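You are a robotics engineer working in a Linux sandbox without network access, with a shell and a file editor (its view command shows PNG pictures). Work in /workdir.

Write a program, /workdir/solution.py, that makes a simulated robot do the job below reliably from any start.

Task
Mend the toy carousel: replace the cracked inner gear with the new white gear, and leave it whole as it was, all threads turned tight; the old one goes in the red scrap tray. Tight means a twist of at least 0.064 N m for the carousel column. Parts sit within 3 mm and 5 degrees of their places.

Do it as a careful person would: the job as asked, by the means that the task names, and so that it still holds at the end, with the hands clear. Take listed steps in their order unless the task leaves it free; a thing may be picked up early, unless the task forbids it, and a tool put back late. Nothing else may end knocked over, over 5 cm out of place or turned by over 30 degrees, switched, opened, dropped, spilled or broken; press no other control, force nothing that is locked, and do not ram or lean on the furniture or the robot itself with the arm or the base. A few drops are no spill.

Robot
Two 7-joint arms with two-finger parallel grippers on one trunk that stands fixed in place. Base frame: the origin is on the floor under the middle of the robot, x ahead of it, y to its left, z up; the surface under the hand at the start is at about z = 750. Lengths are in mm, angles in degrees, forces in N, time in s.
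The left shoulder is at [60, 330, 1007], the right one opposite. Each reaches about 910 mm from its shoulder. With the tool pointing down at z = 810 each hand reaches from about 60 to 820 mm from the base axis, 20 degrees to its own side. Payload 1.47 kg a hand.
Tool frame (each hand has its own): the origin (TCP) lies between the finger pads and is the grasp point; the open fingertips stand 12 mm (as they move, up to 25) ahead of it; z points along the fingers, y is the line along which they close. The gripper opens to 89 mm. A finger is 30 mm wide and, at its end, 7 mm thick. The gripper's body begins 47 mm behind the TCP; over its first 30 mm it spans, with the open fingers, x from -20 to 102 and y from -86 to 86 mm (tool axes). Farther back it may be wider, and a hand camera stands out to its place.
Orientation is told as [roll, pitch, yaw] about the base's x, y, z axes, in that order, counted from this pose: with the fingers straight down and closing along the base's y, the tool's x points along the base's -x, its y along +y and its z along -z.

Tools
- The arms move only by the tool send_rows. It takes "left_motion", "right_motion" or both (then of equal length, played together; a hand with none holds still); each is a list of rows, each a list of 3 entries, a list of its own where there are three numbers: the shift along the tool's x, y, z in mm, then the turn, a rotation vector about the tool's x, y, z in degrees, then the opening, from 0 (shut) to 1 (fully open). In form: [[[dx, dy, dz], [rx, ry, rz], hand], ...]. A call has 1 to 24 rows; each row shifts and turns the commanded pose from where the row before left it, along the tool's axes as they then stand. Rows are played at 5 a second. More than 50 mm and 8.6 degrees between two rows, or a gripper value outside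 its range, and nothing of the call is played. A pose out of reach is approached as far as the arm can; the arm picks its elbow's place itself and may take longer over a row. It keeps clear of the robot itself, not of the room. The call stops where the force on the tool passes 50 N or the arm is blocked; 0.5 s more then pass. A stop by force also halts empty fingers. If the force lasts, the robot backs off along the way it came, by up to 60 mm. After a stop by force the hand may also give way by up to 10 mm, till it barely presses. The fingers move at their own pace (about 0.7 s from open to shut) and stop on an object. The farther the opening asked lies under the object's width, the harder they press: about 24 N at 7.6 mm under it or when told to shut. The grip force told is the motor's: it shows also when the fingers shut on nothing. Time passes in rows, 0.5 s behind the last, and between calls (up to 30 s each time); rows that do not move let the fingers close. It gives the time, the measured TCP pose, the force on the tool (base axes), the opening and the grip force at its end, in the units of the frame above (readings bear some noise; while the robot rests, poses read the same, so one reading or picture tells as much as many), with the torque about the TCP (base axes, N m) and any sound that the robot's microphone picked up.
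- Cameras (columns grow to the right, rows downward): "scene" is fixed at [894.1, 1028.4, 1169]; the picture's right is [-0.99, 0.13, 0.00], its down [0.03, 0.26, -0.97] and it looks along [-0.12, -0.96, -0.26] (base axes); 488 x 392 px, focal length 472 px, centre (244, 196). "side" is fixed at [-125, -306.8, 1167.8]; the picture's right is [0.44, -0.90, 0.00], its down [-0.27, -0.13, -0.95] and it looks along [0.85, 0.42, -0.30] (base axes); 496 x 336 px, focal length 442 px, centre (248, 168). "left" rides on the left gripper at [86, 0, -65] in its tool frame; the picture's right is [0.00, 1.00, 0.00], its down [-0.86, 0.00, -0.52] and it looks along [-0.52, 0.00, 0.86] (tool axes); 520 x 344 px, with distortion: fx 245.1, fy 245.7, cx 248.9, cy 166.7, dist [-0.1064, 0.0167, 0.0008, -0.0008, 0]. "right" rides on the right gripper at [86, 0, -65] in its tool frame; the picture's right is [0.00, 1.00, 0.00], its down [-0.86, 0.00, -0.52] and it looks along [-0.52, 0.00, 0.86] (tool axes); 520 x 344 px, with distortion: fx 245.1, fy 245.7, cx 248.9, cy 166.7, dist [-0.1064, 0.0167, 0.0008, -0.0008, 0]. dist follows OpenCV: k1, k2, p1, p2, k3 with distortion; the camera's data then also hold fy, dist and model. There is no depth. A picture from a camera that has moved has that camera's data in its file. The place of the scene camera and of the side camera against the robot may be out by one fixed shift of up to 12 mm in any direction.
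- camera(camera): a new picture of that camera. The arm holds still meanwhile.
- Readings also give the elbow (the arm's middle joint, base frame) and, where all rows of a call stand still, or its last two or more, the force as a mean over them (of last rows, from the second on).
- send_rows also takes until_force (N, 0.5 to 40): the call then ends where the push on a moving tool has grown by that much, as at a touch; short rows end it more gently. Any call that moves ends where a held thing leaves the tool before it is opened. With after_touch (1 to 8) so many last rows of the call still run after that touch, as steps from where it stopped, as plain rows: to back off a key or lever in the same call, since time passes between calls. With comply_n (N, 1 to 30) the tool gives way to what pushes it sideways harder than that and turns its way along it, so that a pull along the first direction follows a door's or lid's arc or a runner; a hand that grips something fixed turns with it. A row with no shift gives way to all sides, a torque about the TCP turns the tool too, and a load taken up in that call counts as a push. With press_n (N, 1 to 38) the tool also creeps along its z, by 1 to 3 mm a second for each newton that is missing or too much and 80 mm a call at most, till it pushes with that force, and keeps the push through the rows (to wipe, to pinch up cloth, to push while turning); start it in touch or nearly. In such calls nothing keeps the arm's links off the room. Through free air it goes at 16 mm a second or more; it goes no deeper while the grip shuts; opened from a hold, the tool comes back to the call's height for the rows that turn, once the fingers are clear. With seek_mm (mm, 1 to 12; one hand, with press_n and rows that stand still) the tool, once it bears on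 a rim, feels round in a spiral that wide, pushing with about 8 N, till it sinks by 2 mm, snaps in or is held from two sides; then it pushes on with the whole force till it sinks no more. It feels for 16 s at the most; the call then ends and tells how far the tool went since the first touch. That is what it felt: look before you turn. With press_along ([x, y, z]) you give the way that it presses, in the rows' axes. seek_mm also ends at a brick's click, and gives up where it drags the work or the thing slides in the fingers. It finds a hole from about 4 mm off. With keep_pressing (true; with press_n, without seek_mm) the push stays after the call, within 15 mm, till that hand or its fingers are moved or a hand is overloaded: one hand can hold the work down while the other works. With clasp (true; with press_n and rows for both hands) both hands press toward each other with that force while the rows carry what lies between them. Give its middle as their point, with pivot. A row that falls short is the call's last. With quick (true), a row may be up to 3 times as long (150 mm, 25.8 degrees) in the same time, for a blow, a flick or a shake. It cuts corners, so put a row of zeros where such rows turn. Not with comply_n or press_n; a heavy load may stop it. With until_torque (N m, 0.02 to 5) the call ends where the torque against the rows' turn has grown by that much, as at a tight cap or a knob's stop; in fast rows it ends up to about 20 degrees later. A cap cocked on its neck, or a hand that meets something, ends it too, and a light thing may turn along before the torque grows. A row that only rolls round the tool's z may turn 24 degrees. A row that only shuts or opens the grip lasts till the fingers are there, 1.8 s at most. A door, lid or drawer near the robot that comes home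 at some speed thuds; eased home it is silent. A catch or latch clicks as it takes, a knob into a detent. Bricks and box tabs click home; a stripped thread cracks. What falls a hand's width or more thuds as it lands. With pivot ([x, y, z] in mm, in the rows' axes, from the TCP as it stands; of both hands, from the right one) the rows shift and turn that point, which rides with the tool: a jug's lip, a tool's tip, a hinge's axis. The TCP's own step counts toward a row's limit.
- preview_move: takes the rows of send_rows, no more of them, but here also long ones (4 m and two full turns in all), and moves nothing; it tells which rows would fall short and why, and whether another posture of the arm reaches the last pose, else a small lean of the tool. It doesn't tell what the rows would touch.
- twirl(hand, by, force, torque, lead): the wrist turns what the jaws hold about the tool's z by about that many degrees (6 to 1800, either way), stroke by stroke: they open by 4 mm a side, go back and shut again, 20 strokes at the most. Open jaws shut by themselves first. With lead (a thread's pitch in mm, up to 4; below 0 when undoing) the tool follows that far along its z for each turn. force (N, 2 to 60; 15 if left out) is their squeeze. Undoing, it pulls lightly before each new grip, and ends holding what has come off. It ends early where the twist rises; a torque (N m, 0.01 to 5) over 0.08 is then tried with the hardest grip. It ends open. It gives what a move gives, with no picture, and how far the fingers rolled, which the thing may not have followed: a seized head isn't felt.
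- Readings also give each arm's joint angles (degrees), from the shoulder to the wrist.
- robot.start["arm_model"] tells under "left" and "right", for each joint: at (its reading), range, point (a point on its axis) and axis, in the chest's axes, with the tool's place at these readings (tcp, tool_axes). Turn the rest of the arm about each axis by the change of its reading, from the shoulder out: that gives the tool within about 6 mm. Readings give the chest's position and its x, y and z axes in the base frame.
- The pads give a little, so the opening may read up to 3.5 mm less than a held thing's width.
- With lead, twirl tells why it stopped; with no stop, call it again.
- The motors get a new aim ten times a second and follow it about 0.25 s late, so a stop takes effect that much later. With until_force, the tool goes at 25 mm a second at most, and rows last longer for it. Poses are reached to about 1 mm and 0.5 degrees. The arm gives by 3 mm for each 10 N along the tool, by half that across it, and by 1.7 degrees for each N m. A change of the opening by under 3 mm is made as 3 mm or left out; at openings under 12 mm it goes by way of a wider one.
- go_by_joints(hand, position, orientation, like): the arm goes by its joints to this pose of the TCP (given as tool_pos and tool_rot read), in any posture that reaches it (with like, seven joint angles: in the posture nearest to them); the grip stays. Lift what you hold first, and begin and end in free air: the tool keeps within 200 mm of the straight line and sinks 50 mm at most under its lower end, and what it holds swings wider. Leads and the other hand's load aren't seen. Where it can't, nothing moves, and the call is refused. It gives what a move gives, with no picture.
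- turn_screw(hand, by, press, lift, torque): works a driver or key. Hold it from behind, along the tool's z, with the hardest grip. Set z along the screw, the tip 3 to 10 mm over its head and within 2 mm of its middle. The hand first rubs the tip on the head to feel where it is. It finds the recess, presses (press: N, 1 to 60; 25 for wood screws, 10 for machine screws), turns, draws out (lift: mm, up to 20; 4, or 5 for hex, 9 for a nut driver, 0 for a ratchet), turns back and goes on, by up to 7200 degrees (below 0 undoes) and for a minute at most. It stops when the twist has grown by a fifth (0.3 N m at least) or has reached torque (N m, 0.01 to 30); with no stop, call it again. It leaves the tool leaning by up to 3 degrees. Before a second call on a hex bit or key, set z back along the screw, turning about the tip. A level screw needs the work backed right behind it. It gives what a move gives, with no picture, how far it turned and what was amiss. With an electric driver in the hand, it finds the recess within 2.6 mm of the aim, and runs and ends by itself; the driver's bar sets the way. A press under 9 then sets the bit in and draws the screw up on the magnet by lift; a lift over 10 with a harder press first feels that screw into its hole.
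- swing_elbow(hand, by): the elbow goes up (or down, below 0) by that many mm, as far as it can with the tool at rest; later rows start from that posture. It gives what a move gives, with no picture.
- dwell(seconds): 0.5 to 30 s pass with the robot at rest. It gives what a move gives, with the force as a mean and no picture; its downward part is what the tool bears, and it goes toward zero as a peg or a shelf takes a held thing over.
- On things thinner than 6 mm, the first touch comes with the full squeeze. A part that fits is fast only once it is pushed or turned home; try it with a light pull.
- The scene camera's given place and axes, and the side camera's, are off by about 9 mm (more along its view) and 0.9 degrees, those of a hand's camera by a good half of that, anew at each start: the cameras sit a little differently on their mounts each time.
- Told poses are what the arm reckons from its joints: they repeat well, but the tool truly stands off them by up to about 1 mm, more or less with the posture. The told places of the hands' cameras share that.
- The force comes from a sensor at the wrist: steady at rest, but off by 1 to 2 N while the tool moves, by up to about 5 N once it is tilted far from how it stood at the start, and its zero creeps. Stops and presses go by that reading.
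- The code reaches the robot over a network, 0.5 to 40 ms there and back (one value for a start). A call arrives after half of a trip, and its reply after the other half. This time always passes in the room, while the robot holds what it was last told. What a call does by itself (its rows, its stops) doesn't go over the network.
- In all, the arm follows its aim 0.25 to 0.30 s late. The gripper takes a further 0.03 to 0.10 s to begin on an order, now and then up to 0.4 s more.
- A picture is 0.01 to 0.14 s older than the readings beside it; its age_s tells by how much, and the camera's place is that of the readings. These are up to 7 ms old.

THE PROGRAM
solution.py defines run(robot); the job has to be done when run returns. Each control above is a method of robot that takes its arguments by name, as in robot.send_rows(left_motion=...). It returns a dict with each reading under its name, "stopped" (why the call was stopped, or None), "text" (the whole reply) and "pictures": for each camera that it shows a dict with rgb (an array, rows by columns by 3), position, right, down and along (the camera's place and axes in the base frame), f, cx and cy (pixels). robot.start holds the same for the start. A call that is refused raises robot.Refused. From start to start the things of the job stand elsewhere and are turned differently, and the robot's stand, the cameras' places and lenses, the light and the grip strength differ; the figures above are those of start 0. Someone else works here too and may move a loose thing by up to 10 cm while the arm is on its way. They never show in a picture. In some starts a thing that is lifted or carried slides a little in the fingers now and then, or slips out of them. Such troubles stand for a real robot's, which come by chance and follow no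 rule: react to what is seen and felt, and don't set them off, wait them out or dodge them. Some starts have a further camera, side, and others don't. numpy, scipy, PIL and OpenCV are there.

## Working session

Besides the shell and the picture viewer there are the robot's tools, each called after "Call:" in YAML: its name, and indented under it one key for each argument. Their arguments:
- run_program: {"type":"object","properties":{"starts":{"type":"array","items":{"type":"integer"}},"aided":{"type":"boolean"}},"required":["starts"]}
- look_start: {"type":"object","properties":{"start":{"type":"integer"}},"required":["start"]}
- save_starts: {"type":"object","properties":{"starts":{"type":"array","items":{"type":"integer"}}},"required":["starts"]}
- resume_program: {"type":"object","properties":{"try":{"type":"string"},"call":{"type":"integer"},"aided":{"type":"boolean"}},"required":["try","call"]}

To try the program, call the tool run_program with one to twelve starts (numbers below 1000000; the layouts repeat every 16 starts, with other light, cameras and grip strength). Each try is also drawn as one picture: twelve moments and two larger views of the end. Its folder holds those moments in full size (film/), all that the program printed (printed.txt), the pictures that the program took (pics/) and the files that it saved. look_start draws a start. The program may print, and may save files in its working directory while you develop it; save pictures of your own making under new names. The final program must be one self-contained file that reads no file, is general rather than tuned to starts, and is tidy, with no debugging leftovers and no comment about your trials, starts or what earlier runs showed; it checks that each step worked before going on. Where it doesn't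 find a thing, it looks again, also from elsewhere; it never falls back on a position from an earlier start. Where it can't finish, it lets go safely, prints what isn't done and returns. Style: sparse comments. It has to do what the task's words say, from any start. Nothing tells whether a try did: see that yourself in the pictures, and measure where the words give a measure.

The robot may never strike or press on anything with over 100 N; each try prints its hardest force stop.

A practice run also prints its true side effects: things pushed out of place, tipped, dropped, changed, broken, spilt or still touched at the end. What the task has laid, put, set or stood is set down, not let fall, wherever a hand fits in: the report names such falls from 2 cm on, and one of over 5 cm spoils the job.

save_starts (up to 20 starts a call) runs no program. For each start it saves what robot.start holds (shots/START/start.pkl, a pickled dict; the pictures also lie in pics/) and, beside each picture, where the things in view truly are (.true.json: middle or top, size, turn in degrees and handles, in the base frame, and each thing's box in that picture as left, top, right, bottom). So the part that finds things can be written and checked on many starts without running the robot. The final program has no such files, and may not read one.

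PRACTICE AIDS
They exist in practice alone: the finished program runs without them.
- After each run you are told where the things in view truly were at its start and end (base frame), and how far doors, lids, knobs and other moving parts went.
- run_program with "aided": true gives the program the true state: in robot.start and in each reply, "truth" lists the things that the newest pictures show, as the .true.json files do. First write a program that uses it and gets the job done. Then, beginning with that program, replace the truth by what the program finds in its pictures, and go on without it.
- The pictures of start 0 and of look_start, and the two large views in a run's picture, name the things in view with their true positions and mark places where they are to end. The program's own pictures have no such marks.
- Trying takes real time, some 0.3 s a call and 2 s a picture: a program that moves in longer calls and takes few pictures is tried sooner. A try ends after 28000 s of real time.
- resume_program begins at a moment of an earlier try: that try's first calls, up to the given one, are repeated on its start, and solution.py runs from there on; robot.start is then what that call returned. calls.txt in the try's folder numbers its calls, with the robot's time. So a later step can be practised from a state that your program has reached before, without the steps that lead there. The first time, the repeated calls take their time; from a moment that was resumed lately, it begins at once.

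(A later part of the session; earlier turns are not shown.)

```bash
cd /workdir; ls; ls runs | tail -30; wc -l src/*.py; cat src/a_head.py src/b_parts.py
```

```text
dev
pics
runs
shots
solution.py
src
start0
015_start1
015_start10
015_start11
015_start6
015_start9
016_start1
017_start1
017_start2
017_start4
018_start1
019_start17
019_start20
019_start21
019_start22
019_start24
019_start26
019_start28
019_start30
020_start17
020_start21
020_start26
020_start30
020_start32
020_start34
020_start35
020_start39
020_start41
020_start43
020_start45
020_start47
   75 src/a_head.py
  145 src/b_parts.py
  242 src/c_view.py
  113 src/d_scene.py
  147 src/e_arm.py
  825 src/f_job.py
 1547 total
"""Mend the toy carousel: take it apart, swap the cracked gear for the white one, rebuild it."""
from contextlib import suppress
from dataclasses import dataclass

import cv2
import numpy as np
from scipy import ndimage
from scipy.optimize import least_squares
from scipy.spatial.transform import Rotation

TABLE = 750.0
FULL_OPEN = 88.7
DOWN = np.diag([-1.0, 1.0, -1.0])


class Stuck(Exception):
    pass


def wrap(angle, period=360.0):
    return (angle + period / 2) % period - period / 2


def norm(v):
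    return np.linalg.norm(v, axis=-1)


def at(xy, z):
    return np.array([xy[0], xy[1], z], float)


def heading(degrees):
    a = np.radians(degrees)
    return np.stack([np.cos(a), np.sin(a)], -1)


def bearing(v):
    return np.degrees(np.arctan2(v[..., 1], v[..., 0]))


def circle(radius, z, degrees):
    xy = radius * heading(degrees)
    return np.concatenate([xy, np.full(xy.shape[:-1] + (1,), float(z))], -1)


def grid(centre, half, step):
    ticks = step * np.arange(-(half // step), half // step + 1)
    return np.stack(np.meshgrid(ticks, ticks, indexing="ij"), -1).reshape(-1, 2) + centre[:2]


def ramp(x, zero, one):
    return np.clip((x - zero) / (one - zero), 0, 1)


def tool_axes(roll, pitch, yaw):
    return Rotation.from_euler("xyz", [roll, pitch, yaw], degrees=True).as_matrix() @ DOWN


# A part's pose is [x, y, z of its foot, yaw, lean about x, lean about y].
def upright(xy, z, yaw=0.0):
    return np.array([xy[0], xy[1], z, yaw, 0, 0], float)


def pose_axes(pose):
    return Rotation.from_euler("zxy", pose[3:], degrees=True).as_matrix()


def placed(points, pose):
    return points @ pose_axes(pose).T + pose[:3]


def lean(pose):
    return norm(pose[4:])


# ---------------------------------------------------------------- the parts

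@dataclass(frozen=True)
class Ring:
    """A painted upright tube; a part's shape is a few of these."""
    paint: str
    outer: float
    low: float
    high: float
    inner: float = 0.0
    x: float = 0.0
    y: float = 0.0


@dataclass(frozen=True)
class Part:
    name: str
    shape: tuple
    seat: float = 0.0    # its foot over the table when built in
    entry: float = 0.0   # its foot over the table where it first meets the spindle, pin or peg
    grip: float = 0.0    # the TCP over its foot
    width: float = 0.0   # between the fingers

    @property
    def radius(self):
        return max(ring.outer for ring in self.shape)

    @property
    def height(self):
        return max(ring.high for ring in self.shape)


def gear(name, paint):
    shape = (Ring(paint, 19.4, 0, 6), Ring(paint, 6.8, 6, 24.5, 1.9), Ring("bore", 1.9, 6, 24.5))
    return Part(name, shape, seat=20, entry=42, grip=33.5, width=14)


PIN_RADIUS = 35.7
BASE = Part("base", (Ring("green", 70, 0, 28, 60.5), Ring("green", 65, 28, 35, 60.5),
                     Ring("grey", 60.5, 0, 20), Ring("plain", 4, 20, 96), Ring("plain", 3, 96, 108)))
MOTOR = Ring("tan", 5.5, 20, 27, x=29.3, y=-24.3)
OLD_GEAR = gear("cracked gear", "tan")
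NEW_GEAR = gear("white gear", "white")
WHEEL = Part("drive wheel", (Ring("blue", 8, 0, 12), Ring("blue", 28.7, 12, 18.2),
                             Ring("blue", 11, 18.2, 54, 4), Ring("bore", 4, 18.2, 54)),
             seat=20, entry=109, grip=57.5, width=21.5)
COVER = Part("cover", (Ring("green", 69.8, 0, 28.5, 12), Ring("gold", 21, 28.5, 43, 12),
                       Ring("plain", 12, 0, 43)),
             seat=28, entry=108, grip=54.4, width=42)
PLATFORM = Part("platform", (Ring("yellow", 76, 0, 5), Ring("gold", 16, 5, 21.5, 4.2),
                             Ring("bore", 4.2, 5, 21.5)),
                seat=74, entry=108, grip=31.3, width=32)
COLUMN = Part("column", (Ring("gold", 15, 0, 14), Ring("teal", 15, 14, 62), Ring("gold", 15, 62, 70),
                         Ring("gold", 6, 70, 76), Ring("gold", 3.5, 76, 84)),
              seat=96, entry=108, grip=68, width=30)
CANOPY = Part("canopy", (Ring("plain", 80, 0, 11), Ring("plain", 55, 11, 28), Ring("plain", 12, 28, 65)),
              seat=158, entry=181, grip=69, width=22.8)
HORSE_RADIUS, HORSE_HEIGHT = 58.0, 63.0
ROOF_RIM, ROOF_SLOPE = 10.5, 0.42


def lifted(part, by, x=0.0):
    return tuple(Ring(r.paint, r.outer, r.low + by, r.high + by, r.inner, r.x + x, r.y) for r in part.shape)


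def first_hit(shape, eye, rays):
    """The distance along each unit ray to the shape, and the paint that it meets."""
    depth, paint = np.full(len(rays), np.inf), np.full(len(rays), "", object)
    flat = (rays[:, :2] ** 2).sum(1) + 1e-12
    for ring in shape:
        start = eye[:2] - (ring.x, ring.y)
        middle = -(rays[:, :2] @ start) / flat
        miss = start @ start - flat * middle ** 2
        outer, inner = (np.sqrt(np.maximum(r * r - miss, 0) / flat) for r in (ring.outer, ring.inner))
        ends = np.sort(np.subtract([ring.low, ring.high], eye[2]) / (rays[:, 2:] + 1e-12))
        enter = np.maximum(ends[:, 0], middle - outer)
        enter = np.where(abs(enter - middle) < inner, middle + inner, enter)
        hit = (enter < np.minimum(ends[:, 1], middle + outer)) & (enter < depth)
        depth[hit], paint[hit] = enter[hit], ring.paint
    return depth, paint


@dataclass
class Outline:
    """Points on the visible edges of a part, in its own frame, with the paint on either side."""
    points: np.ndarray
    across: np.ndarray
    ahead: np.ndarray
    behind: np.ndarray

    def only(self, keep):
        return Outline(self.points[keep], self.across[keep], self.ahead[keep], self.behind[keep])


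def outline_of(shape, eye):
    points, along = [], []
    rims = {(ring.x, ring.y, r, z) for ring in shape for r in (ring.inner, ring.outer)
            for z in (ring.low, ring.high) if r}
    for x, y, r, z in sorted(rims):
        angles = np.linspace(0, 360, int(np.clip(3 * r, 16, 90)), endpoint=False)
        points.append(circle(r, z, angles) + (x, y, 0))
        along.append(circle(1, 0, angles + 90))
    for ring in shape:
        away = eye[:2] - (ring.x, ring.y)
        if norm(away) > ring.outer:
            sides = bearing(away) + np.degrees(np.arccos(ring.outer / norm(away))) * np.array([-1, 1])
            for z in np.arange(ring.low + 2, ring.high - 1, 2.5):
                points.append(circle(ring.outer, z, sides) + (ring.x, ring.y, 0))
                along.append(np.array([[0, 0, 1.0]] * 2))
    points, along = np.vstack(points), np.vstack(along)
    distance = norm(points - eye)
    rays = (points - eye) / distance[:, None]
    across = np.cross(rays, along)
    across /= norm(across)[:, None]
    (depth_a, ahead), (depth_b, behind) = (first_hit(shape, eye, rays + side * across) for side in (0.002, -0.002))
    _, far_ahead = first_hit(shape, eye, rays + 0.008 * across)
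    _, far_behind = first_hit(shape, eye, rays - 0.008 * across)
    keep = (ahead != behind) & (np.maximum(depth_a, depth_b) > distance - 2.5)
    keep &= (ahead == far_ahead) & (behind == far_behind) & (ahead != "plain") & (behind != "plain")
    return Outline(points, across, ahead, behind).only(keep)


def canopy_outline(eye):
    """The seams between the stripes and the rim; a red stripe begins at yaw 0."""
    points, along, ahead, behind = [], [], [], []
    for k in range(12):
        stripe, before = ("red", "white") if k % 2 == 0 else ("white", "red")
        for r in np.linspace(26, 75, 9):
            points.append(circle(r, ROOF_RIM + (80 - r) * ROOF_SLOPE, 30.0 * k))
            along.append(circle(1, -ROOF_SLOPE, 30.0 * k))
            ahead.append(before)
            behind.append(stripe)
        for angle in 30.0 * k + np.linspace(5, 25, 4):
            points.append(circle(80, ROOF_RIM, angle))
            along.append(circle(1, 0, angle + 90))
            ahead.append("")
            behind.append(stripe)
    points = np.array(points)
    across = np.cross(points - eye, along)
    outline = Outline(points, across / norm(across)[:, None], np.array(ahead, object), np.array(behind, object))
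    outward = ((eye - points)[:, :2] * points[:, :2]).sum(1) / norm(points[:, :2])
    rise = eye[2] - points[:, 2]
    return outline.only((rise > -0.6 * outward) & ((outline.ahead != "") | (outward < 0.05 * rise)))
```

```bash
cd /workdir; cat src/c_view.py src/d_scene.py
```

```text
# ---------------------------------------------------------------- pictures

class View:
    """A picture with its camera's model, corrected by `mount` (shift and turn in the camera's axes)."""

    def __init__(self, picture, mount=np.zeros(6), gains=np.ones(3)):
        self.picture = picture
        self.rgb = np.asarray(picture["rgb"], np.float32)[..., :3]
        self.focal = np.array([picture["f"], picture.get("fy") or picture["f"]])
        self.centre = np.array([picture["cx"], picture["cy"]])
        self.lens = list(picture.get("dist", np.zeros(5)))
        self.aim(mount)
        self.clear = np.pad(np.ones(np.subtract(self.rgb.shape[:2], 6), np.float32), 3)
        self.light = (self.rgb / 255) ** 2.2
        self.tint(gains)

    def aim(self, mount):
        told = np.array([self.picture[k] for k in ("right", "down", "along")], float).T
        self.eye = np.array(self.picture["position"], float) + told @ mount[:3]
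        self.axes = told @ Rotation.from_rotvec(mount[3:6], degrees=True).as_matrix()
        return self

    def tint(self, gains):
        smooth = cv2.GaussianBlur(self.rgb, (0, 0), 0.7) * np.float32(gains)
        self.hue, _, self.value = cv2.split(cv2.cvtColor(smooth, cv2.COLOR_RGB2HSV))
        self.saturation = (self.value - smooth.min(2)) / (self.value + 6)
        self.paints = {}

    def paint(self, name):
        """How much each pixel looks like this paint, from 0 to 1."""
        if name not in self.paints:
            if name in HUES:
                middle, spread, blur, least = HUES[name]
                match = ramp(abs(wrap(self.hue - middle)), spread + blur, spread)
                match = match * ramp(self.saturation, least / 2, least)
            elif name in ("white", "grey"):
                match = ramp(self.saturation, 0.24, 0.12)
                if name == "white":
                    match = match * ramp(self.value / (ndimage.grey_erosion(self.value, 15) + 1), 0.7, 1.3)
            elif name == "teal":
                match = np.maximum(ramp(abs(self.hue - 170), 110, 85), ramp(self.saturation, 0.3, 0.1) * 0.7)
                match = match * (1 - self.paint("blue"))
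            elif name == "bore":
                match = ramp(self.value / (ndimage.grey_closing(self.value, 25) + 1), 0.8, 0.5)
            else:
                match = np.zeros_like(self.value)
            self.paints[name] = match.astype(np.float32)
        return self.paints[name]

    def project(self, points):
        local = (points - self.eye) @ self.axes
        depth = np.maximum(local[..., 2], 1.0)
        x, y = local[..., 0] / depth, local[..., 1] / depth
        k1, k2, p1, p2, k3 = self.lens
        r2 = x * x + y * y
        near = np.minimum(r2, 2.5)
        scale = 1 + near * (k1 + near * (k2 + near * k3))
        u = x * scale + 2 * p1 * x * y + p2 * (near + 2 * x * x)
        v = y * scale + 2 * p2 * x * y + p1 * (near + 2 * y * y)
        return np.clip(np.stack([u, v], -1) * self.focal + self.centre, -3000, 3000)

    def sample(self, image, pixels):
        flat = pixels.reshape(-1, pixels.shape[-2], 2).astype(np.float32)
        return cv2.remap(image, flat, None, cv2.INTER_LINEAR).reshape(pixels.shape[:-1] + image.shape[2:])

    def hide(self, points):
        """Leave out what lies behind the hull of these points."""
        hull = cv2.convexHull(np.round(self.project(points)).astype(np.int32))
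        cv2.fillConvexPoly(self.clear, hull, 0)
        cv2.polylines(self.clear, [hull], True, 0, 4)

    def hide_fingers(self, tcp, axes, opening):
        # each block has two ends: half its width, its thickness, its place along the tool
        for block in (((12, 9, 25), (12, 9, -15)), ((17, 16, 6), (17, 16, -25)), ((22, 22, -16), (22, 50, -48))):
            for side in (-1, 1):
                corners = [(x, side * (opening / 2 + y), z)
                           for half, thick, z in block for x in (-half, half) for y in (0, thick)]
                self.hide(np.array(corners) @ axes.T + tcp)

    def hide_part(self, part, pose):
        angles = np.arange(0, 360, 10.0)
        for ring in part.shape:
            self.hide(placed(np.vstack([circle(ring.outer + 1, z, angles) for z in (ring.low, ring.high)]), pose))


# middle hue, half width, soft margin, least saturation
HUES = {"red": (357, 9, 6, 0.4), "wood": (39, 10, 4, 0.2), "gold": (44, 14, 15, 0.35), "tan": (46, 12, 10, 0.3),
        "yellow": (52, 9, 4, 0.25), "green": (132, 45, 27, 0.16), "blue": (215, 14, 10, 0.35)}


WARM = ("gold", "yellow", "")
KIN = {"yellow": "gold"}


def outline_in(view, shape, pose):
    eye = (view.eye - pose[:3]) @ pose_axes(pose)
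    return canopy_outline(eye) if shape is CANOPY.shape else outline_of(shape, eye)


def paint_lead(view, outline, pixels):
    """How much more these pixels (..., point, 2) look like each point's paint ahead than the one behind."""
    lead = np.zeros(pixels.shape[:-1], np.float32)
    for name in set(outline.ahead) | set(outline.behind):
        sign = (outline.ahead == name).astype(np.float32) - (outline.behind == name)
        if name:
            lead[..., sign != 0] += sign[sign != 0] * view.sample(view.paint(name), pixels[..., sign != 0, :])
    return lead


def likeness(view, outline, pose, shifts, gap):
    """How well the outline fits the picture's paints and edges at each sideways shift, from 0 to 1."""
    moves = np.pad(shifts, ((0, 0), (0, 1)))[:, None]
    pixels = [view.project(placed(outline.points + side * gap * outline.across, pose) + moves)
              for side in (3, 1, -1, -3)]
    ahead, behind = pixels[1:3]
    colours = np.stack([view.sample(view.rgb, each) for each in pixels])
    steps = norm(np.diff(colours, axis=0)) / (norm(colours[1:3]).mean(0) + 20)
    edge = np.clip((steps[1] - (steps[0] + steps[2]) / 2) / 0.08, -1, 1)
    for side, names in ((ahead, outline.ahead), (behind, outline.behind)):
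        for name in set(names) - {"", "bore", "grey"}:
            edge[:, names == name] *= view.sample(view.paint(KIN.get(name, name)), side[:, names == name])
    contrast = np.clip(paint_lead(view, outline, ahead) - paint_lead(view, outline, behind), -1, 1)
    telling = ~(np.isin(outline.ahead, WARM) & np.isin(outline.behind, WARM))
    match = np.where(telling, (contrast + edge) / 2, edge)
    clear = view.sample(view.clear, ahead) * view.sample(view.clear, behind)
    return (match * clear).sum(1) / np.maximum(clear.sum(1), 0.4 * len(telling) + 1)


def edge_marks(view, outline, pose, span):
    """The picture's edges next to the outline: the points kept, their pixels and their normals."""
    pixels = view.project(placed(outline.points, pose))
    normal = view.project(placed(outline.points + 0.1 * outline.across, pose)) - pixels
    normal /= norm(normal)[:, None] + 1e-9
    steps = np.arange(-span - 2.5, span + 2.6, 0.5)
    line = pixels + steps[:, None, None] * normal
    profile = sum(view.sample(view.light, line + side * normal[:, ::-1] * (1, -1)) for side in (-1, 0, 1)) / 3
    slope = norm(profile[7:-3] - profile[3:-7]) / (norm(profile).mean(0) + 0.003)
    lead = paint_lead(view, outline, line)
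    weight = 0.12 + np.clip(lead[10:] - lead[:-10], -0.1, 1)
    padded = np.pad(slope, ((1, 1), (0, 0)), constant_values=9)
    peak = (slope >= padded[2:]) & (slope >= padded[:-2]) & (slope > 0.12)
    score = peak * np.sqrt(slope) * weight
    best, each = score.argmax(0), np.arange(len(pixels))
    before, top, after = (padded[best + k, each] for k in range(3))
    offset = steps[5:-5][best] + 0.25 * (before - after) / np.minimum(before - 2 * top + after, -1e-6)
    marks = pixels + offset[:, None] * normal
    keep = (score[best, each] > 0.04) & (view.sample(view.clear, marks) > 0.9)
    return outline.points[keep], marks[keep], normal[keep]


def misses(view, marks, pose):
    points, pixels, normal = marks
    return ((view.project(placed(points, pose)) - pixels) * normal).sum(1)


# The ways in which a pose may differ from the guess, one to a row.
STANDING = np.diag([20, 20, 0.3, 0, 0, 0])[:3]
LOOSE = np.diag([10, 10, 6, 0, 4, 4])[[0, 1, 2, 4, 5]]


def refine(view, shape, guess, slack=STANDING):
    """Fit the shape to the picture's edges; gives the pose and how alike they are then."""
    if shape is CANOPY.shape or MOTOR in shape:
        slack = np.vstack([slack, [0, 0, 0, 10, 0, 0]])
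    change, pose = np.zeros(len(slack)), guess
    for span in (5, 3, 2):
        outline = outline_in(view, shape, pose)
        marks = edge_marks(view, outline, pose, span) if len(outline.points) > 8 else ((),)
        if len(marks[0]) < 10:
            return pose, 0.0
        change = least_squares(lambda c: np.r_[soften(misses(view, marks, guess + c @ slack), span / 4), c],
                               change, x_scale=1 / np.maximum(norm(slack), 1), max_nfev=25).x
        pose = guess + change @ slack
    gap = max(1.2, norm(view.eye - pose[:3]) / 130)
    return pose, likeness(view, outline, pose, np.zeros((1, 2)), gap)[0]


def soften(errors, scale):
    return np.sign(errors) * np.sqrt(np.log1p((errors / scale) ** 2))


def matches(view, shape, guess, radius, slack=STANDING):
    """The refined fits within `radius` of the guess with their scores, the best first."""
    candidates = []
    rim = circle(max(30, shape[0].outer), 20, np.arange(0, 360, 30.0))
    for tile in grid(guess, radius + 24, 50):
        pose = np.r_[tile, guess[2:]]
        if view.sample(view.clear, view.project(placed(rim, pose))).any():
            candidates.append(best_shift(view, shape, pose, min(radius, 25)))
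    candidates.sort(key=lambda c: -c[1])
    fits = [refine(view, shape, pose, slack) for pose, score in candidates[:5] if score > 0.6 * candidates[0][1] > 0]
    return sorted(fits, key=lambda fit: -fit[1]) or [(guess, 0.0)]


def spot(view, shape, guess, radius, slack=STANDING):
    return matches(view, shape, guess, radius, slack)[0]


def height_over(view, shape, pose, most):
    """How much higher than this pose the shape stands on the same upright axis, and how well it fits there."""
    slack = np.diag([0.3, 0.3, 10, 0, 0, 0])[:3]
    fits = [refine(view, shape, pose + (0, 0, up, 0, 0, 0), slack) for up in range(0, int(most) + 4, 4)]
    found, score = max(fits, key=lambda fit: fit[1])
    return found[2] - pose[2], score


def still_there(view, shape, pose):
    """Whether what little shows of a mostly hidden shape is where it was."""
    outline = outline_in(view, shape, pose)
    outline = outline.only(view.sample(view.clear, view.project(placed(outline.points, pose))) > 0.9)
    if len(outline.points) < 10:
        return False
    shifts = grid(np.zeros(2), 8, 1)
    scores = likeness(view, outline, pose, shifts, 1.5)
    return scores[norm(shifts) < 2.5].max() > max(0.22, 0.85 * scores.max())


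def best_shift(view, shape, pose, half):
    shifts = grid(np.zeros(2), half, 2.5 if half > 8 else 1.25)
    if shape is CANOPY.shape:
        waves = stripe_waves(view, np.pad(shifts, ((0, 0), (0, 1))) + pose[:3])
        best = abs(waves).argmax()
        yaw = pose[3] + wrap(np.degrees(np.angle(waves[best])) / 6 - 15 - pose[3], 60)
        return np.r_[pose[:2] + shifts[best], pose[2], yaw, pose[4:]], abs(waves[best])
    outline = outline_in(view, shape, pose)
    if len(outline.points) < 8:
        return pose, 0.0
    scores = likeness(view, outline.only(slice(None, None, 1 + len(outline.points) // 120)), pose, shifts,
                      2.2 if half > 8 else 1.4)
    return np.r_[pose[:2] + shifts[scores.argmax()], pose[2:]], scores.max()


def stripe_waves(view, feet):
    """The six-fold swing of red around a canopy with its foot at each of these places."""
    angles = np.arange(0, 360, 7.5)
    rings = np.vstack([circle(r, ROOF_RIM + (80 - r) * ROOF_SLOPE, angles) for r in (32, 52, 73)])
    pixels = view.project(feet[:, None] + rings)
    swing = (view.sample(view.paint("red"), pixels) - view.sample(view.paint("white"), pixels))
    swing *= view.sample(view.clear, pixels)
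    return swing @ np.tile(np.exp(6j * np.radians(angles)), 3) / len(rings) * np.pi / 2


def find_canopy(views):
    """The best place for the canopy on the whole carousel in any of these views, and how striped it is."""
    feet = np.pad(grid(np.array([500.0, 0.0]), 900, 8), ((0, 0), (0, 1)), constant_values=TABLE + CANOPY.seat)
    feet = feet[(feet[:, 0] > 100) & (feet[:, 0] < 950)]
    strength = [np.concatenate([abs(stripe_waves(view, batch)) for batch in np.array_split(feet, 12)])
                for view in views]
    strength = np.max(strength, axis=0)
    return feet[strength.argmax(), :2], strength.max()


def calibrate(views, poses):
    """The hand camera's mounting error and the canopy's pose that best explain its fits in all views."""
    sets = [(view, edge_marks(view, outline_in(view, CANOPY.shape, pose), pose, 2), pose[3])
            for view, pose in zip(views, poses)]

    def errors(x):
        pose = np.r_[x[6:10], 0, 0]
        each = [misses(view.aim(x[:6]), marks, pose + (0, 0, 0, 60 * round((yaw - poses[0][3]) / 60), 0, 0))
                for view, marks, yaw in sets]
        return np.concatenate(each + [x[:6] / (20, 20, 30, 2, 2, 2), [x[8] - TABLE - CANOPY.seat]])

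    x = least_squares(errors, np.r_[np.zeros(6), poses[0][:4]], loss="soft_l1", f_scale=0.5).x
    x = least_squares(errors, x, loss="cauchy", f_scale=0.5).x
    return x[:6], np.r_[x[6:10], 0, 0], np.median(abs(errors(x)))


def white_balance(views, pose):
    angles = pose[3] + 45 + 60 * np.arange(6.0)
    points = np.vstack([circle(r, ROOF_RIM + (80 - r) * ROOF_SLOPE, angles) for r in range(40, 76, 7)]) + pose[:3]
    colours = np.vstack([view.sample(view.rgb, view.project(points)) for view in views])
    colours = colours[(colours.min(1) > 50) & (colours.max(1) < 245)]
    if len(colours) < 10:
        return np.ones(3)
    return np.clip((1.02, 1, 0.93) / np.median(colours / colours[:, 1:2], axis=0), 0.8, 1.25)


def horse_yaw(view, pose):
    """The bearing of one of the four horses on the platform, and how plainly they show."""
    angles = np.arange(0, 360, 3.0)
    rings = np.stack([circle(HORSE_RADIUS + out, 28, angles) for out in (-3, 0, 3)])
    pixels = view.project(rings + pose[:3])
    clear = view.sample(view.clear, pixels).mean(0)
    horse = 1 - view.sample(view.paint("gold"), pixels).mean(0)
    horse, clear = ((x * clear).reshape(4, -1).sum(0) for x in (horse, 1))
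    wave = (horse / (clear + 0.1)) @ np.exp(4j * np.radians(angles[:30])) / 30
    return np.degrees(np.angle(wave)) / 4, abs(wave)


class TableMap:
    """What the views show in the plane of the table top."""
    STEP = 4.0

    def __init__(self, views, centre, half=560):
        side = 2 * int(half // self.STEP) + 1
        self.cells = grid(centre, half, self.STEP).reshape(side, side, 2)
        self.views = views

    def seen(self, view, image, z):
        pixels = view.project(np.pad(self.cells, ((0, 0), (0, 0), (0, 1)), constant_values=z))
        return view.sample(image, pixels), view.sample(view.clear, pixels) > 0.9

    def bare(self):
        """Cells that are smooth wood in some view and nothing else, but for glare, in any; and the cells seen."""
        wood, other, rough, seen = np.zeros((4,) + self.cells.shape[:2])
        for view in self.views:
            tinted = (abs(view.hue - 40) < 13) & (view.saturation < 0.78)
            is_wood = tinted & (view.saturation > 0.4)
            usual = np.median(view.value[is_wood]) if is_wood.any() else 255
            is_wood |= tinted & (view.saturation > 0.24) & (view.value > usual)
            glare = (view.saturation < 0.4) & (tinted | (view.value > 0.9 * usual))
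            level = np.log(view.value + 15)
            detail = ndimage.maximum_filter(abs(level - cv2.GaussianBlur(level, (0, 0), 2)), 5)
            kinds, clear = self.seen(view, np.float32(np.dstack([is_wood, ~is_wood & ~glare, detail > 0.075])), TABLE)
            for count, kind in zip((wood, other, rough), np.moveaxis(kinds, -1, 0)):
                count += clear & (kind > 0.5)
            seen += clear
        taken = ndimage.binary_opening((other > 0) | (wood == 0) | (rough > seen / 2), np.ones((2, 2)))
        patches, _ = ndimage.label(taken)
        return ~taken | (np.bincount(patches.ravel())[patches] < 25), seen > 0

    def measure(self, known):
        """Work out the room around each cell and where the clutter is, given circles that aren't clutter."""
        bare, seen = self.bare()
        for xy, radius in known:
            bare |= norm(self.cells - xy) < radius
        self.room = ndimage.distance_transform_edt(bare) * self.STEP
        tops, _ = ndimage.label(self.room > 12)
        top = tops == np.bincount(tops[tops > 0]).argmax()
        hull = cv2.convexHull(np.argwhere(top)[:, ::-1].astype(np.int32))
        self.own_top = cv2.fillConvexPoly(np.zeros(top.shape, np.uint8), hull, 1) > 0
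        self.clutter = self.cells[self.own_top & ndimage.binary_opening(~bare & seen, iterations=4)]

    def is_open(self, xy):
        """Whether a part could stand here: on the table and not in the clutter."""
        near = norm(self.cells - xy[:2]) < 10
        return (self.room[near] > 0).any()

    def trays(self, paint):
        """The middle and yaw of each patch of this paint with a tray's size and shape, the likeliest first."""
        seen = [self.seen(view, view.paint(paint), TABLE + 12) for view in self.views]
        share = sum(match * clear for match, clear in seen) / (sum(clear for _, clear in seen) + 1e-3)
        patches, count = ndimage.label(ndimage.binary_opening(ndimage.binary_fill_holes(share > 0.5), iterations=4))
        found = []
        for k in range(1, count + 1):
            cells = self.cells[patches == k].astype(np.float32)
            middle, sides, yaw = cv2.minAreaRect(cells)
            short, long = np.sort(sides) + self.STEP
            flaw = abs(short - 102) + abs(long - 112) + 150 * abs(0.95 - len(cells) * self.STEP ** 2 / (short * long))
            if flaw < 70:
                found.append((flaw, np.array(middle), yaw))
        return [place for _, *place in sorted(found, key=lambda f: f[0])]
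```

```bash
cd /workdir; cat src/e_arm.py; sed -n 1,330p src/f_job.py
```

```text
# ---------------------------------------------------------------- an arm

class Mishap(Exception):
    """A step went wrong in a way that a new attempt can mend."""


class Arm:
    """One arm. Its tool is set by a yaw and a tilt; a tilt points the fingers toward the camera's side."""
    STRETCH = 643.0
    TWIST = 110.0
    CAMERA = np.array([86.0, 0, -65])

    def __init__(self, robot, name, readings):
        self.robot, self.name, self.readings = robot, name, readings
        self.side = 1 if name == "left" else -1
        self.shoulder = np.add(readings["chest position"], robot.start["arm_model"][name]["point"][0])
        self.mount, self.gains = np.zeros(6), np.ones(3)
        self.asked = self.opening
        self.sync()

    def read(self, what):
        return np.array(self.readings[f"{self.name}_{what}"], float)

    @property
    def tcp(self):
        return self.read("tool_pos")

    @property
    def axes(self):
        return tool_axes(*self.read("tool_rot"))

    @property
    def opening(self):
        return float(self.read("grip_width"))

    def call(self, control, **arguments):
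        reply = getattr(self.robot, control)(**arguments)
        self.readings.update(reply)
        return reply

    def sync(self):
        """Take the measured pose as the one from which the next rows start."""
        self.aim, self.aim_axes = self.tcp, self.axes
        _, self.tilt, yaw = self.read("tool_rot")
        wound = self.outward(self.aim) + self.side * self.read("joint angles")[6]
        self.yaw = wound + wrap(yaw - wound)

    def outward(self, xy):
        """The yaw that has the camera away from the shoulder and the wrist in the middle of its range."""
        return bearing(xy[..., :2] - self.shoulder[:2]) + 180

    def radius(self, xy):
        return norm(xy[..., :2] - self.shoulder[:2])

    def spare(self, tcp, yaw, tilt):
        """How much farther the arm could stretch at this pose."""
        fingers = tool_axes(0, tilt, yaw)[:, 2]
        flange = tcp - 247 * fingers - self.shoulder
        along = flange @ fingers
        return self.STRETCH - np.hypot(along, np.sqrt(norm(flange) ** 2 - along ** 2) - 76)

    def nearest(self, tcp, yaw, tilt):
        """This place, drawn toward the shoulder until it is within reach."""
        inward = at(heading(self.outward(tcp)), 0)
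        for _ in range(8):
            tcp = tcp + inward * max(0, -self.spare(tcp, yaw, tilt))
        return tcp

    def send(self, rows, **options):
        rows = [[list(map(float, shift)), list(map(float, turn)), float(np.clip(self.asked / FULL_OPEN, 0, 1))]
                for shift, turn in rows]
        for first in range(0, len(rows), 24):
            reply = self.call("send_rows", **{f"{self.name}_motion": rows[first:first + 24]}, **options)
            if reply["stopped"]:
                break
        return reply["stopped"]

    def move(self, tcp, yaw=None, tilt=None, step=40, **options):
        """Go in a straight line; gives the reason if it was stopped."""
        yaw = self.yaw if yaw is None else yaw
        tilt = self.tilt if tilt is None else tilt
        count = int(max(1, np.ceil(norm(tcp - self.aim) / step), np.ceil(np.hypot(yaw - self.yaw, tilt - self.tilt) / 7.5)))
        rows, place, axes = [], self.aim, self.aim_axes
        for share in np.arange(1, count + 1) / count:
            next_yaw, next_tilt = self.yaw + share * (yaw - self.yaw), self.tilt + share * (tilt - self.tilt)
            next_place, next_axes = self.aim + share * (tcp - self.aim), tool_axes(0, next_tilt, next_yaw)
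            if share < 1 and step > 20:
                next_place = self.nearest(next_place, next_yaw, next_tilt)
            pieces = int(norm(next_place - place) // 49.5) + 1
            rows += [((next_place - place) @ axes / pieces, (0, 0, 0))] * (pieces - 1)
            rows.append(((next_place - place) @ axes / pieces,
                         Rotation.from_matrix(axes.T @ next_axes).as_rotvec(degrees=True)))
            place, axes = next_place, next_axes
        stopped = self.send(rows, **options)
        if stopped or norm(self.tcp - tcp) > 4:
            self.sync()
            self.tilt = tilt if abs(self.tilt - tilt) < 1.5 else self.tilt
        else:
            drift = Rotation.from_matrix(axes.T @ self.axes).as_rotvec()
            self.aim, self.aim_axes = tcp + 0.3 * (self.tcp - tcp), axes @ Rotation.from_rotvec(0.3 * drift).as_matrix()
            self.yaw, self.tilt = yaw, tilt
        return stopped

    def roll(self, by, rate=22, **options):
        """Turn about the fingers' own axis, counterclockwise as seen from above."""
        count = int(np.ceil(abs(by) / rate))
        stopped = self.send([((0, 0, 0), (0, 0, -by / count))] * count, **options)
        if stopped or options:
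            tilt = self.tilt
            self.sync()
            self.tilt = tilt
        else:
            self.aim_axes = self.aim_axes @ Rotation.from_euler("z", -by, degrees=True).as_matrix()
            self.yaw += by
        return stopped

    def rest(self, rows=1, **options):
        return self.send([((0, 0, 0), (0, 0, 0))] * rows, **options)

    def twist(self):
        """The torque about the fingers' axis that resists a clockwise turn."""
        return -self.read("ft_torque") @ self.axes[:, 2]

    def grip(self, opening):
        self.asked = opening
        self.rest()

    def look(self):
        self.rest()
        picture = self.call("camera", camera=self.name)["pictures"][self.name]
        # placed by the tool's reading, so that seeing and moving share one frame
        view = View({**picture, "position": self.tcp + self.axes @ self.CAMERA}, self.mount, self.gains)
        view.hide_fingers(self.tcp, self.axes, self.opening)
        return view


def hand_hull(opening):
    """Points on the outside of the hand, in the tool's axes."""
    side = opening / 2
    points = [(x, sign * y, z) for sign in (-1, 1)
              for half, y, z in ((15, side + 8, 24), (15, side + 14, 0), (20, side + 22, -20), (22, side + 45, -47),
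                                 (40, 60, -75), (40, 30, -75)) for x in (-half, 0, half)]
    points += [(x, y, -47) for x in (65, 102) for y in (-25, 0, 25)]
    return np.vstack([points] + [circle(48, z, np.arange(0, 360, 30.0)) for z in (-100, -130, -165, -200)]
                     + [circle(55, -247, np.arange(0, 360, 30.0)) - (76, 0, 0)])


# ---------------------------------------------------------------- the job

TRAY, DISH = (Part(name, tuple(Ring(paint, 27, 0, 18, x=x, y=y) for x in (-30, 0, 30) for y in (-30, 0, 30)))
              for name, paint in (("scrap tray", "red"), ("spares dish", "blue")))
OUTER_PARTS = (CANOPY, COLUMN, PLATFORM, COVER, WHEEL)
GEARS = (OLD_GEAR, NEW_GEAR)
UPRIGHT_REACH = 708.0
THREAD_START = 101.3
THREAD_TURN = 1440.0
SLIDE = 24.0  # how far a load may slide down in the fingers and still be held
TIGHT = 0.064
TURNS = (0, -20, 20, -45, 45, -90, 90)
# the room that the hand needs around a small part
ELBOW_ROOM = {COLUMN: 32, WHEEL: 34, NEW_GEAR: 32, BASE: 80}


@dataclass
class Load:
    """A held part: its foot and axes in the tool's axes, and the tilt at which it is upright."""
    part: Part
    foot: np.ndarray
    axes: np.ndarray
    tilt: float
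    drop: float = 0.0


class Job:
    def __init__(self, robot):
        readings = dict(robot.start)
        self.arms = [Arm(robot, name, readings) for name in ("left", "right")]
        self.start_views = [View(picture) for picture in robot.start["pictures"].values()]
        self.arm = self.main = self.arms[0]
        self.table = TABLE
        self.pose = {}
        self.built = [BASE, OLD_GEAR, WHEEL, COVER, PLATFORM, COLUMN, CANOPY]
        self.load = None
        self.idle_force = 0.0
        self.map = None
        self.blocked = []
        self.mistaken = []
        self.lost = None
        self.undone = 0.0
        self.gear_tilt = 0
        self.plan = {}
        self.old_yaw = {}
        self.pin = np.array([PIN_RADIUS, 0, 0])
        self.steps = ([("take off", self.remove, part) for part in OUTER_PARTS] + [("scrap", self.scrap, OLD_GEAR)]
                      + [("fit", self.fit, part) for part in (NEW_GEAR,) + OUTER_PARTS[::-1]])

    # ------------------------------------------------------------ moving about

    def stow(self, arm):
        place = at(arm.shoulder[:2] + 300 * heading(30 * arm.side), 1120)
        arm.move(arm.nearest(at(arm.aim, max(arm.aim[2], 1040)), arm.yaw, arm.tilt))
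        arm.asked = FULL_OPEN
        arm.move(place, arm.outward(place), 0)

    def use(self, arm):
        if arm is not self.arm:
            self.stow(self.arm)
            self.arm = arm

    def obstacles(self, but=()):
        """Middle, radius and top of all that is known to stand on the table."""
        held = self.load.part if self.load else None
        things = [(placed(np.array([ring.x, ring.y, 0]), pose)[:2], ring.outer, pose[2] + ring.high)
                  for part, pose in self.pose.items() if part not in (*but, held) for ring in part.shape]
        if PLATFORM in self.pose and PLATFORM not in (*but, held):
            things.append((self.pose[PLATFORM][:2], HORSE_RADIUS + 8, self.pose[PLATFORM][2] + HORSE_HEIGHT))
        things += [(xy, 0, self.table + 100) for xy in (self.map.clutter[::5] if self.map else ())]
        return (np.array(column) for column in zip(*things))

    def clearance(self, tcp, yaw, tilt, part):
        hull = hand_hull(part.width + 20) @ tool_axes(0, tilt, yaw).T + tcp
        xy, radius, top = self.obstacles(but=(part, TRAY, DISH))
        return np.maximum(norm(hull[:, None, :2] - xy) - radius, hull[:, 2:] - top).min()

    def cruise_height(self, start, end):
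        """The lowest height for the TCP at which hand and load pass over everything on the way."""
        way = np.linspace(start[:2], end[:2], 30)
        xy, radius, top = self.obstacles()
        gap = norm(xy[:, None] - way).min(1) - radius
        hang, wide = (self.load.part.grip + SLIDE, self.load.part.radius + 12) if self.load else (34, 0)
        return max(top[gap < wide].max(initial=self.table + 10) + hang, top[gap < 70].max(initial=0) + 34,
                   top[gap < 130].max(initial=0) - 20)

    def go(self, tcp, yaw=None, tilt=None, step=40):
        stopped = self.arm.move(tcp, yaw, tilt, step)
        self.check_load()
        if stopped or norm(self.arm.tcp - tcp) > 12:
            raise Mishap(f"the hand did not get where it was sent ({stopped or 'out of reach'})")

    def travel(self, tcp, yaw, tilt):
        """Up, across and down to this pose, or as near to it as the arm reaches."""
        arm = self.arm
        tcp = arm.nearest(tcp, yaw, tilt)
        height = max(self.cruise_height(arm.aim, tcp), tcp[2])
        if height > arm.aim[2] + 1:
            self.go(arm.nearest(at(arm.aim, height), arm.yaw, arm.tilt))
        if abs(yaw - arm.yaw) > 70 and abs(arm.tilt) < 1 and not self.load:
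            arm.roll(np.clip(yaw - arm.outward(tcp), -Arm.TWIST, Arm.TWIST) + arm.outward(arm.aim) - arm.yaw + 0.01)
        self.go(arm.nearest(at(tcp, height), yaw, tilt), yaw, tilt, 30 if self.load else 45)
        if height > tcp[2] + 1:
            self.go(tcp, step=25)

    def lower(self, z, step=3):
        """Down until something is touched; tells whether it was."""
        stopped = self.arm.move(at(self.arm.aim, z), step=step, until_force=3)
        self.check_load()
        return bool(stopped)

    def settle(self, point, goal, tilt):
        """Bring this point of the tool over the goal, by the measured pose."""
        arm = self.arm
        for _ in range(3):
            if norm((arm.tcp + arm.axes @ point)[:2] - goal[:2]) < 0.35:
                break
            yaw = arm.yaw
            arm.sync()
            self.go(at(goal[:2] - (tool_axes(0, tilt, yaw) @ point)[:2], arm.tcp[2]), yaw, tilt)

    # ------------------------------------------------------------ getting to know the place

    def overlook(self, xy, z=1150):
        """Look straight down on a place from high up."""
        arm = self.arm
        place = at(arm.shoulder[:2] - heading(arm.outward(xy)) * np.clip(arm.radius(xy) - 40, 380, 640), z)
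        if self.pose:
            self.travel(place, arm.outward(place), 31)
        else:
            self.go(place, arm.outward(place), 31)
        return self.look()

    def look(self):
        view = self.arm.look()
        self.check_load()
        if self.load:
            self.measure_slide(view)
            view.hide_part(self.load.part, self.load_pose())
        return view

    def sweep(self, xy):
        arm = self.arm
        radius = np.clip(arm.radius(xy), 460, 640)
        for turn in np.degrees(250 / radius) * np.array([0, -1, 1]):
            yield self.overlook(arm.shoulder[:2] - radius * heading(arm.outward(xy) + turn))

    def find_carousel(self):
        guess, strength = find_canopy(self.start_views)
        for arm in self.arms:
            self.stow(arm)
        places = [guess] * int(strength > 0.2) + [np.array([550.0, y]) for y in (150, 500, -200, -500)]
        for place in places:
            self.use(min(self.arms, key=lambda arm: arm.radius(place)))
            view = self.overlook(place)
            pose, score = spot(view, CANOPY.shape, upright(find_canopy([view])[0], TABLE + CANOPY.seat), 24, LOOSE)
            if score > 0.5:
                self.pose[CANOPY] = upright(pose, TABLE + CANOPY.seat, pose[3])
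                self.main = min(self.arms, key=lambda arm: arm.radius(pose))
                return
        raise Stuck("the carousel was not found")

    def calibrate(self, arm):
        """Look at the canopy from all sides to learn how this hand's camera sits; gives the views."""
        self.use(arm)
        for _ in range(3):
            xy, views, poses = self.pose[CANOPY][:2], [], []
            for view in self.calibration_views(xy):
                pose, score = spot(view, CANOPY.shape, self.pose[CANOPY], 120 if not views else 24, LOOSE)
                views.append(view)
                poses.append(pose if score > 0.5 else None)
                if score > 0.5:
                    self.pose[CANOPY] = upright(pose, self.pose[CANOPY][2], pose[3])
            good = [(view, pose) for view, pose in zip(views, poses) if pose is not None]
            if len(good) < 5 or poses[-1] is None:
                pose, score = spot(self.overlook(xy), CANOPY.shape, self.pose[CANOPY], 200)
                if score > 0.5:
                    self.pose[CANOPY] = pose
                continue
            mount, pose, error = calibrate(*zip(*good))
            if error < 0.6:
                arm.mount, arm.gains = mount, white_balance([view for view, _ in good], pose)
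                for view in views:
                    view.aim(arm.mount).tint(arm.gains)
                return views, pose
        raise Stuck("the hand camera could not be calibrated")

    def calibration_views(self, xy):
        arm = self.arm
        yield from self.sweep(xy)
        for twist, tilt, z in ((-100, 0, 1020), (0, 30, 1030), (100, 0, 1020), (0, 0, 1012)):
            xy = self.pose[CANOPY][:2]
            yaw = arm.outward(xy) + twist
            self.travel(at(xy, z), yaw, tilt)
            yield self.look()

    def survey(self):
        self.find_carousel()
        views, pose = self.calibrate(self.main)
        self.table = pose[2] - CANOPY.seat
        for part in self.built:
            self.pose[part] = upright(pose, self.table + part.seat, pose[3])
        for view in views:
            view.hide(np.vstack([circle(r, self.table + z, np.arange(0, 360, 10.0))
                                 for r, z in ((73, 0), (83, 75), (83, 172), (14, 225))]) + at(pose, 0))
        table_map = TableMap(views, pose[:2])
        for tray, paint in ((TRAY, "red"), (DISH, "blue")):
            self.find_tray(tray, paint, views)
        self.pose[NEW_GEAR] = upright(self.pose[DISH], self.table + 4)
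        table_map.measure([(self.pose[part][:2], 90) for part in (BASE, TRAY, DISH)])
        self.map = table_map
        helper = min(self.arms, key=lambda arm: arm.radius(self.pose[DISH]))
        self.fetcher = self.main
        if helper is not self.main and self.main.radius(self.pose[DISH]) > 800:
            self.calibrate(helper)
            self.fetcher = helper
            self.use(self.main)
            self.pose[CANOPY] = upright(pose, self.table + CANOPY.seat, pose[3])
        self.choose_spot(CANOPY)

    def find_tray(self, tray, paint, views):
        centre = self.pose[BASE][:2]
        for place in (None, *(centre + 300 * heading(self.arm.outward(centre) + turn) for turn in (90, 180, 270, 0))):
            if place is not None:
                views = [self.overlook(place)]
            found = TableMap(views, centre).trays(paint)
            if found:
                self.pose[tray] = upright(found[0][0], self.table, found[0][1])
                return
        raise Stuck(f"the {tray.name} was not found")

    # ------------------------------------------------------------ finding parts

    def guide(self):
        """The topmost part that is centred on the spindle."""
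        return [part for part in self.built if part not in GEARS][-1]

    def shape_of(self, part):
        if part in self.built and part in (COLUMN, WHEEL):
            under = PLATFORM if part is COLUMN else BASE
            return part.shape + lifted(under, under.seat - part.seat)
        return part.shape

    def see(self, view, part, radius):
        """Find the part in this view near its last known place, and note where it is."""
        if part in GEARS and part in self.built:
            if not self.see(view, BASE, radius):
                return False
            pose, score = spot(view, part.shape, self.pose[part], 2)
            if score > 0.3 and norm(pose[:2] - self.pose[part][:2]) < 2.5:
                self.pose[part] = pose
            return True
        pose, score = spot(view, self.shape_of(part), self.pose[part], radius)
        if score < 0.3:
            return False
        if part is BASE and not self.load:
            pose = self.with_base_yaw(view, pose)
        if part is PLATFORM or part is COLUMN and part in self.built:
            platform = upright(pose, pose[2] - (0 if part is PLATFORM else COLUMN.seat - PLATFORM.seat))
            yaw, plain = horse_yaw(view, platform)
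            if plain > 0.05:
                self.pose[PLATFORM][3] += wrap(yaw - self.pose[PLATFORM][3], 90)
                pose[3] = self.pose[part][3]
        self.note(part, pose)
        return True

    def with_base_yaw(self, view, pose):
        """The base's yaw is the bearing of the gear's pin; the motor's pinion beside it shows it."""
        shape = (MOTOR,) + (lifted(OLD_GEAR, OLD_GEAR.seat, PIN_RADIUS) if OLD_GEAR in self.built else ())
        scores = []
        for yaw in np.arange(0, 360, 2.5):
            turned = upright(pose, pose[2], yaw)
            scores.append(likeness(view, outline_in(view, shape, turned), turned, np.zeros((1, 2)), 2.0)[0])
        if max(scores) < 0.3:
            return pose
        return refine(view, BASE.shape + shape, upright(pose, pose[2], 2.5 * np.argmax(scores)))[0]

    def note(self, part, pose):
        self.pose[part] = pose
        if part in self.built:
            for other in self.built:
                self.pose[other][:2] = pose[:2]
                if other in GEARS:
                    self.pose[other][:2] = placed(self.pin, upright(pose, 0, self.pose[BASE][3]))[:2]

    def search(self, part):
        """Look for a part that is not where it was, from high up and then from the sides."""
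        target = self.guide() if part in self.built else part
        last, shape = self.pose[target], self.shape_of(target)
        heights = {last[2]} if target in self.built else {self.table} | ({self.table + 4} if target in GEARS else set())
        for count, view in enumerate(self.sweep(last[:2])):
            for other, pose in self.pose.items():
                if other not in (target, TRAY, DISH) and not (target in self.built and other in self.built):
                    view.hide_part(other, pose)
            fits = [fit for z in heights for fit in matches(view, shape, upright(last, z, last[3]), 300 if count else 170)]
            for pose, score in sorted(fits, key=lambda fit: -fit[1]):
                if score > 0.3 and self.map.is_open(pose) and all(norm(pose[:2] - xy) > 8 for xy in self.mistaken):
                    self.mistaken.append(pose[:2].copy())
                    if target in GEARS:
                        in_tray = any(norm(pose[:2] - self.pose[tray][:2]) < 45 for tray in (TRAY, DISH))
                        pose[2] = self.table + 4 * in_tray
                    self.note(target, pose)
                    return
        raise Stuck(f"the {part.name} was not found")

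    def recover(self, part):
        """Find out where a part has got to that left the fingers: onto its seat or onto the table."""
        if part in self.built:
            self.built.remove(part)
        seat = upright(self.seat_of(part), self.table + part.seat, self.pose[part][3])
        if norm(self.pose[part][:2] - seat[:2]) < 60:
            self.travel(at(seat, self.table + part.entry + part.height + 40), self.arm.outward(seat), 0)
            high, score = height_over(self.look(), part.shape, seat, part.entry - part.seat)
            if score > 0.4:
                self.pose[part] = seat + (0, 0, high, 0, 0, 0)
                self.built.append(part)
                return
        self.pose[part][2] = self.table
        self.mistaken = []
        self.search(part)

    def stance(self, part):
        """The TCP, yaw and tilt for gripping the part where it stands."""
        arm, pose = self.arm, self.pose[part]
        outward = arm.outward(pose)
        built_in = part in self.built
        if part is PLATFORM:
            turns = [wrap(pose[3] + 45 + k - outward) for k in range(0, 360, 90)]
        elif part in GEARS and built_in:
            turns = [wrap(self.pose[BASE][3] + k - outward) for k in (0, 180)]
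```

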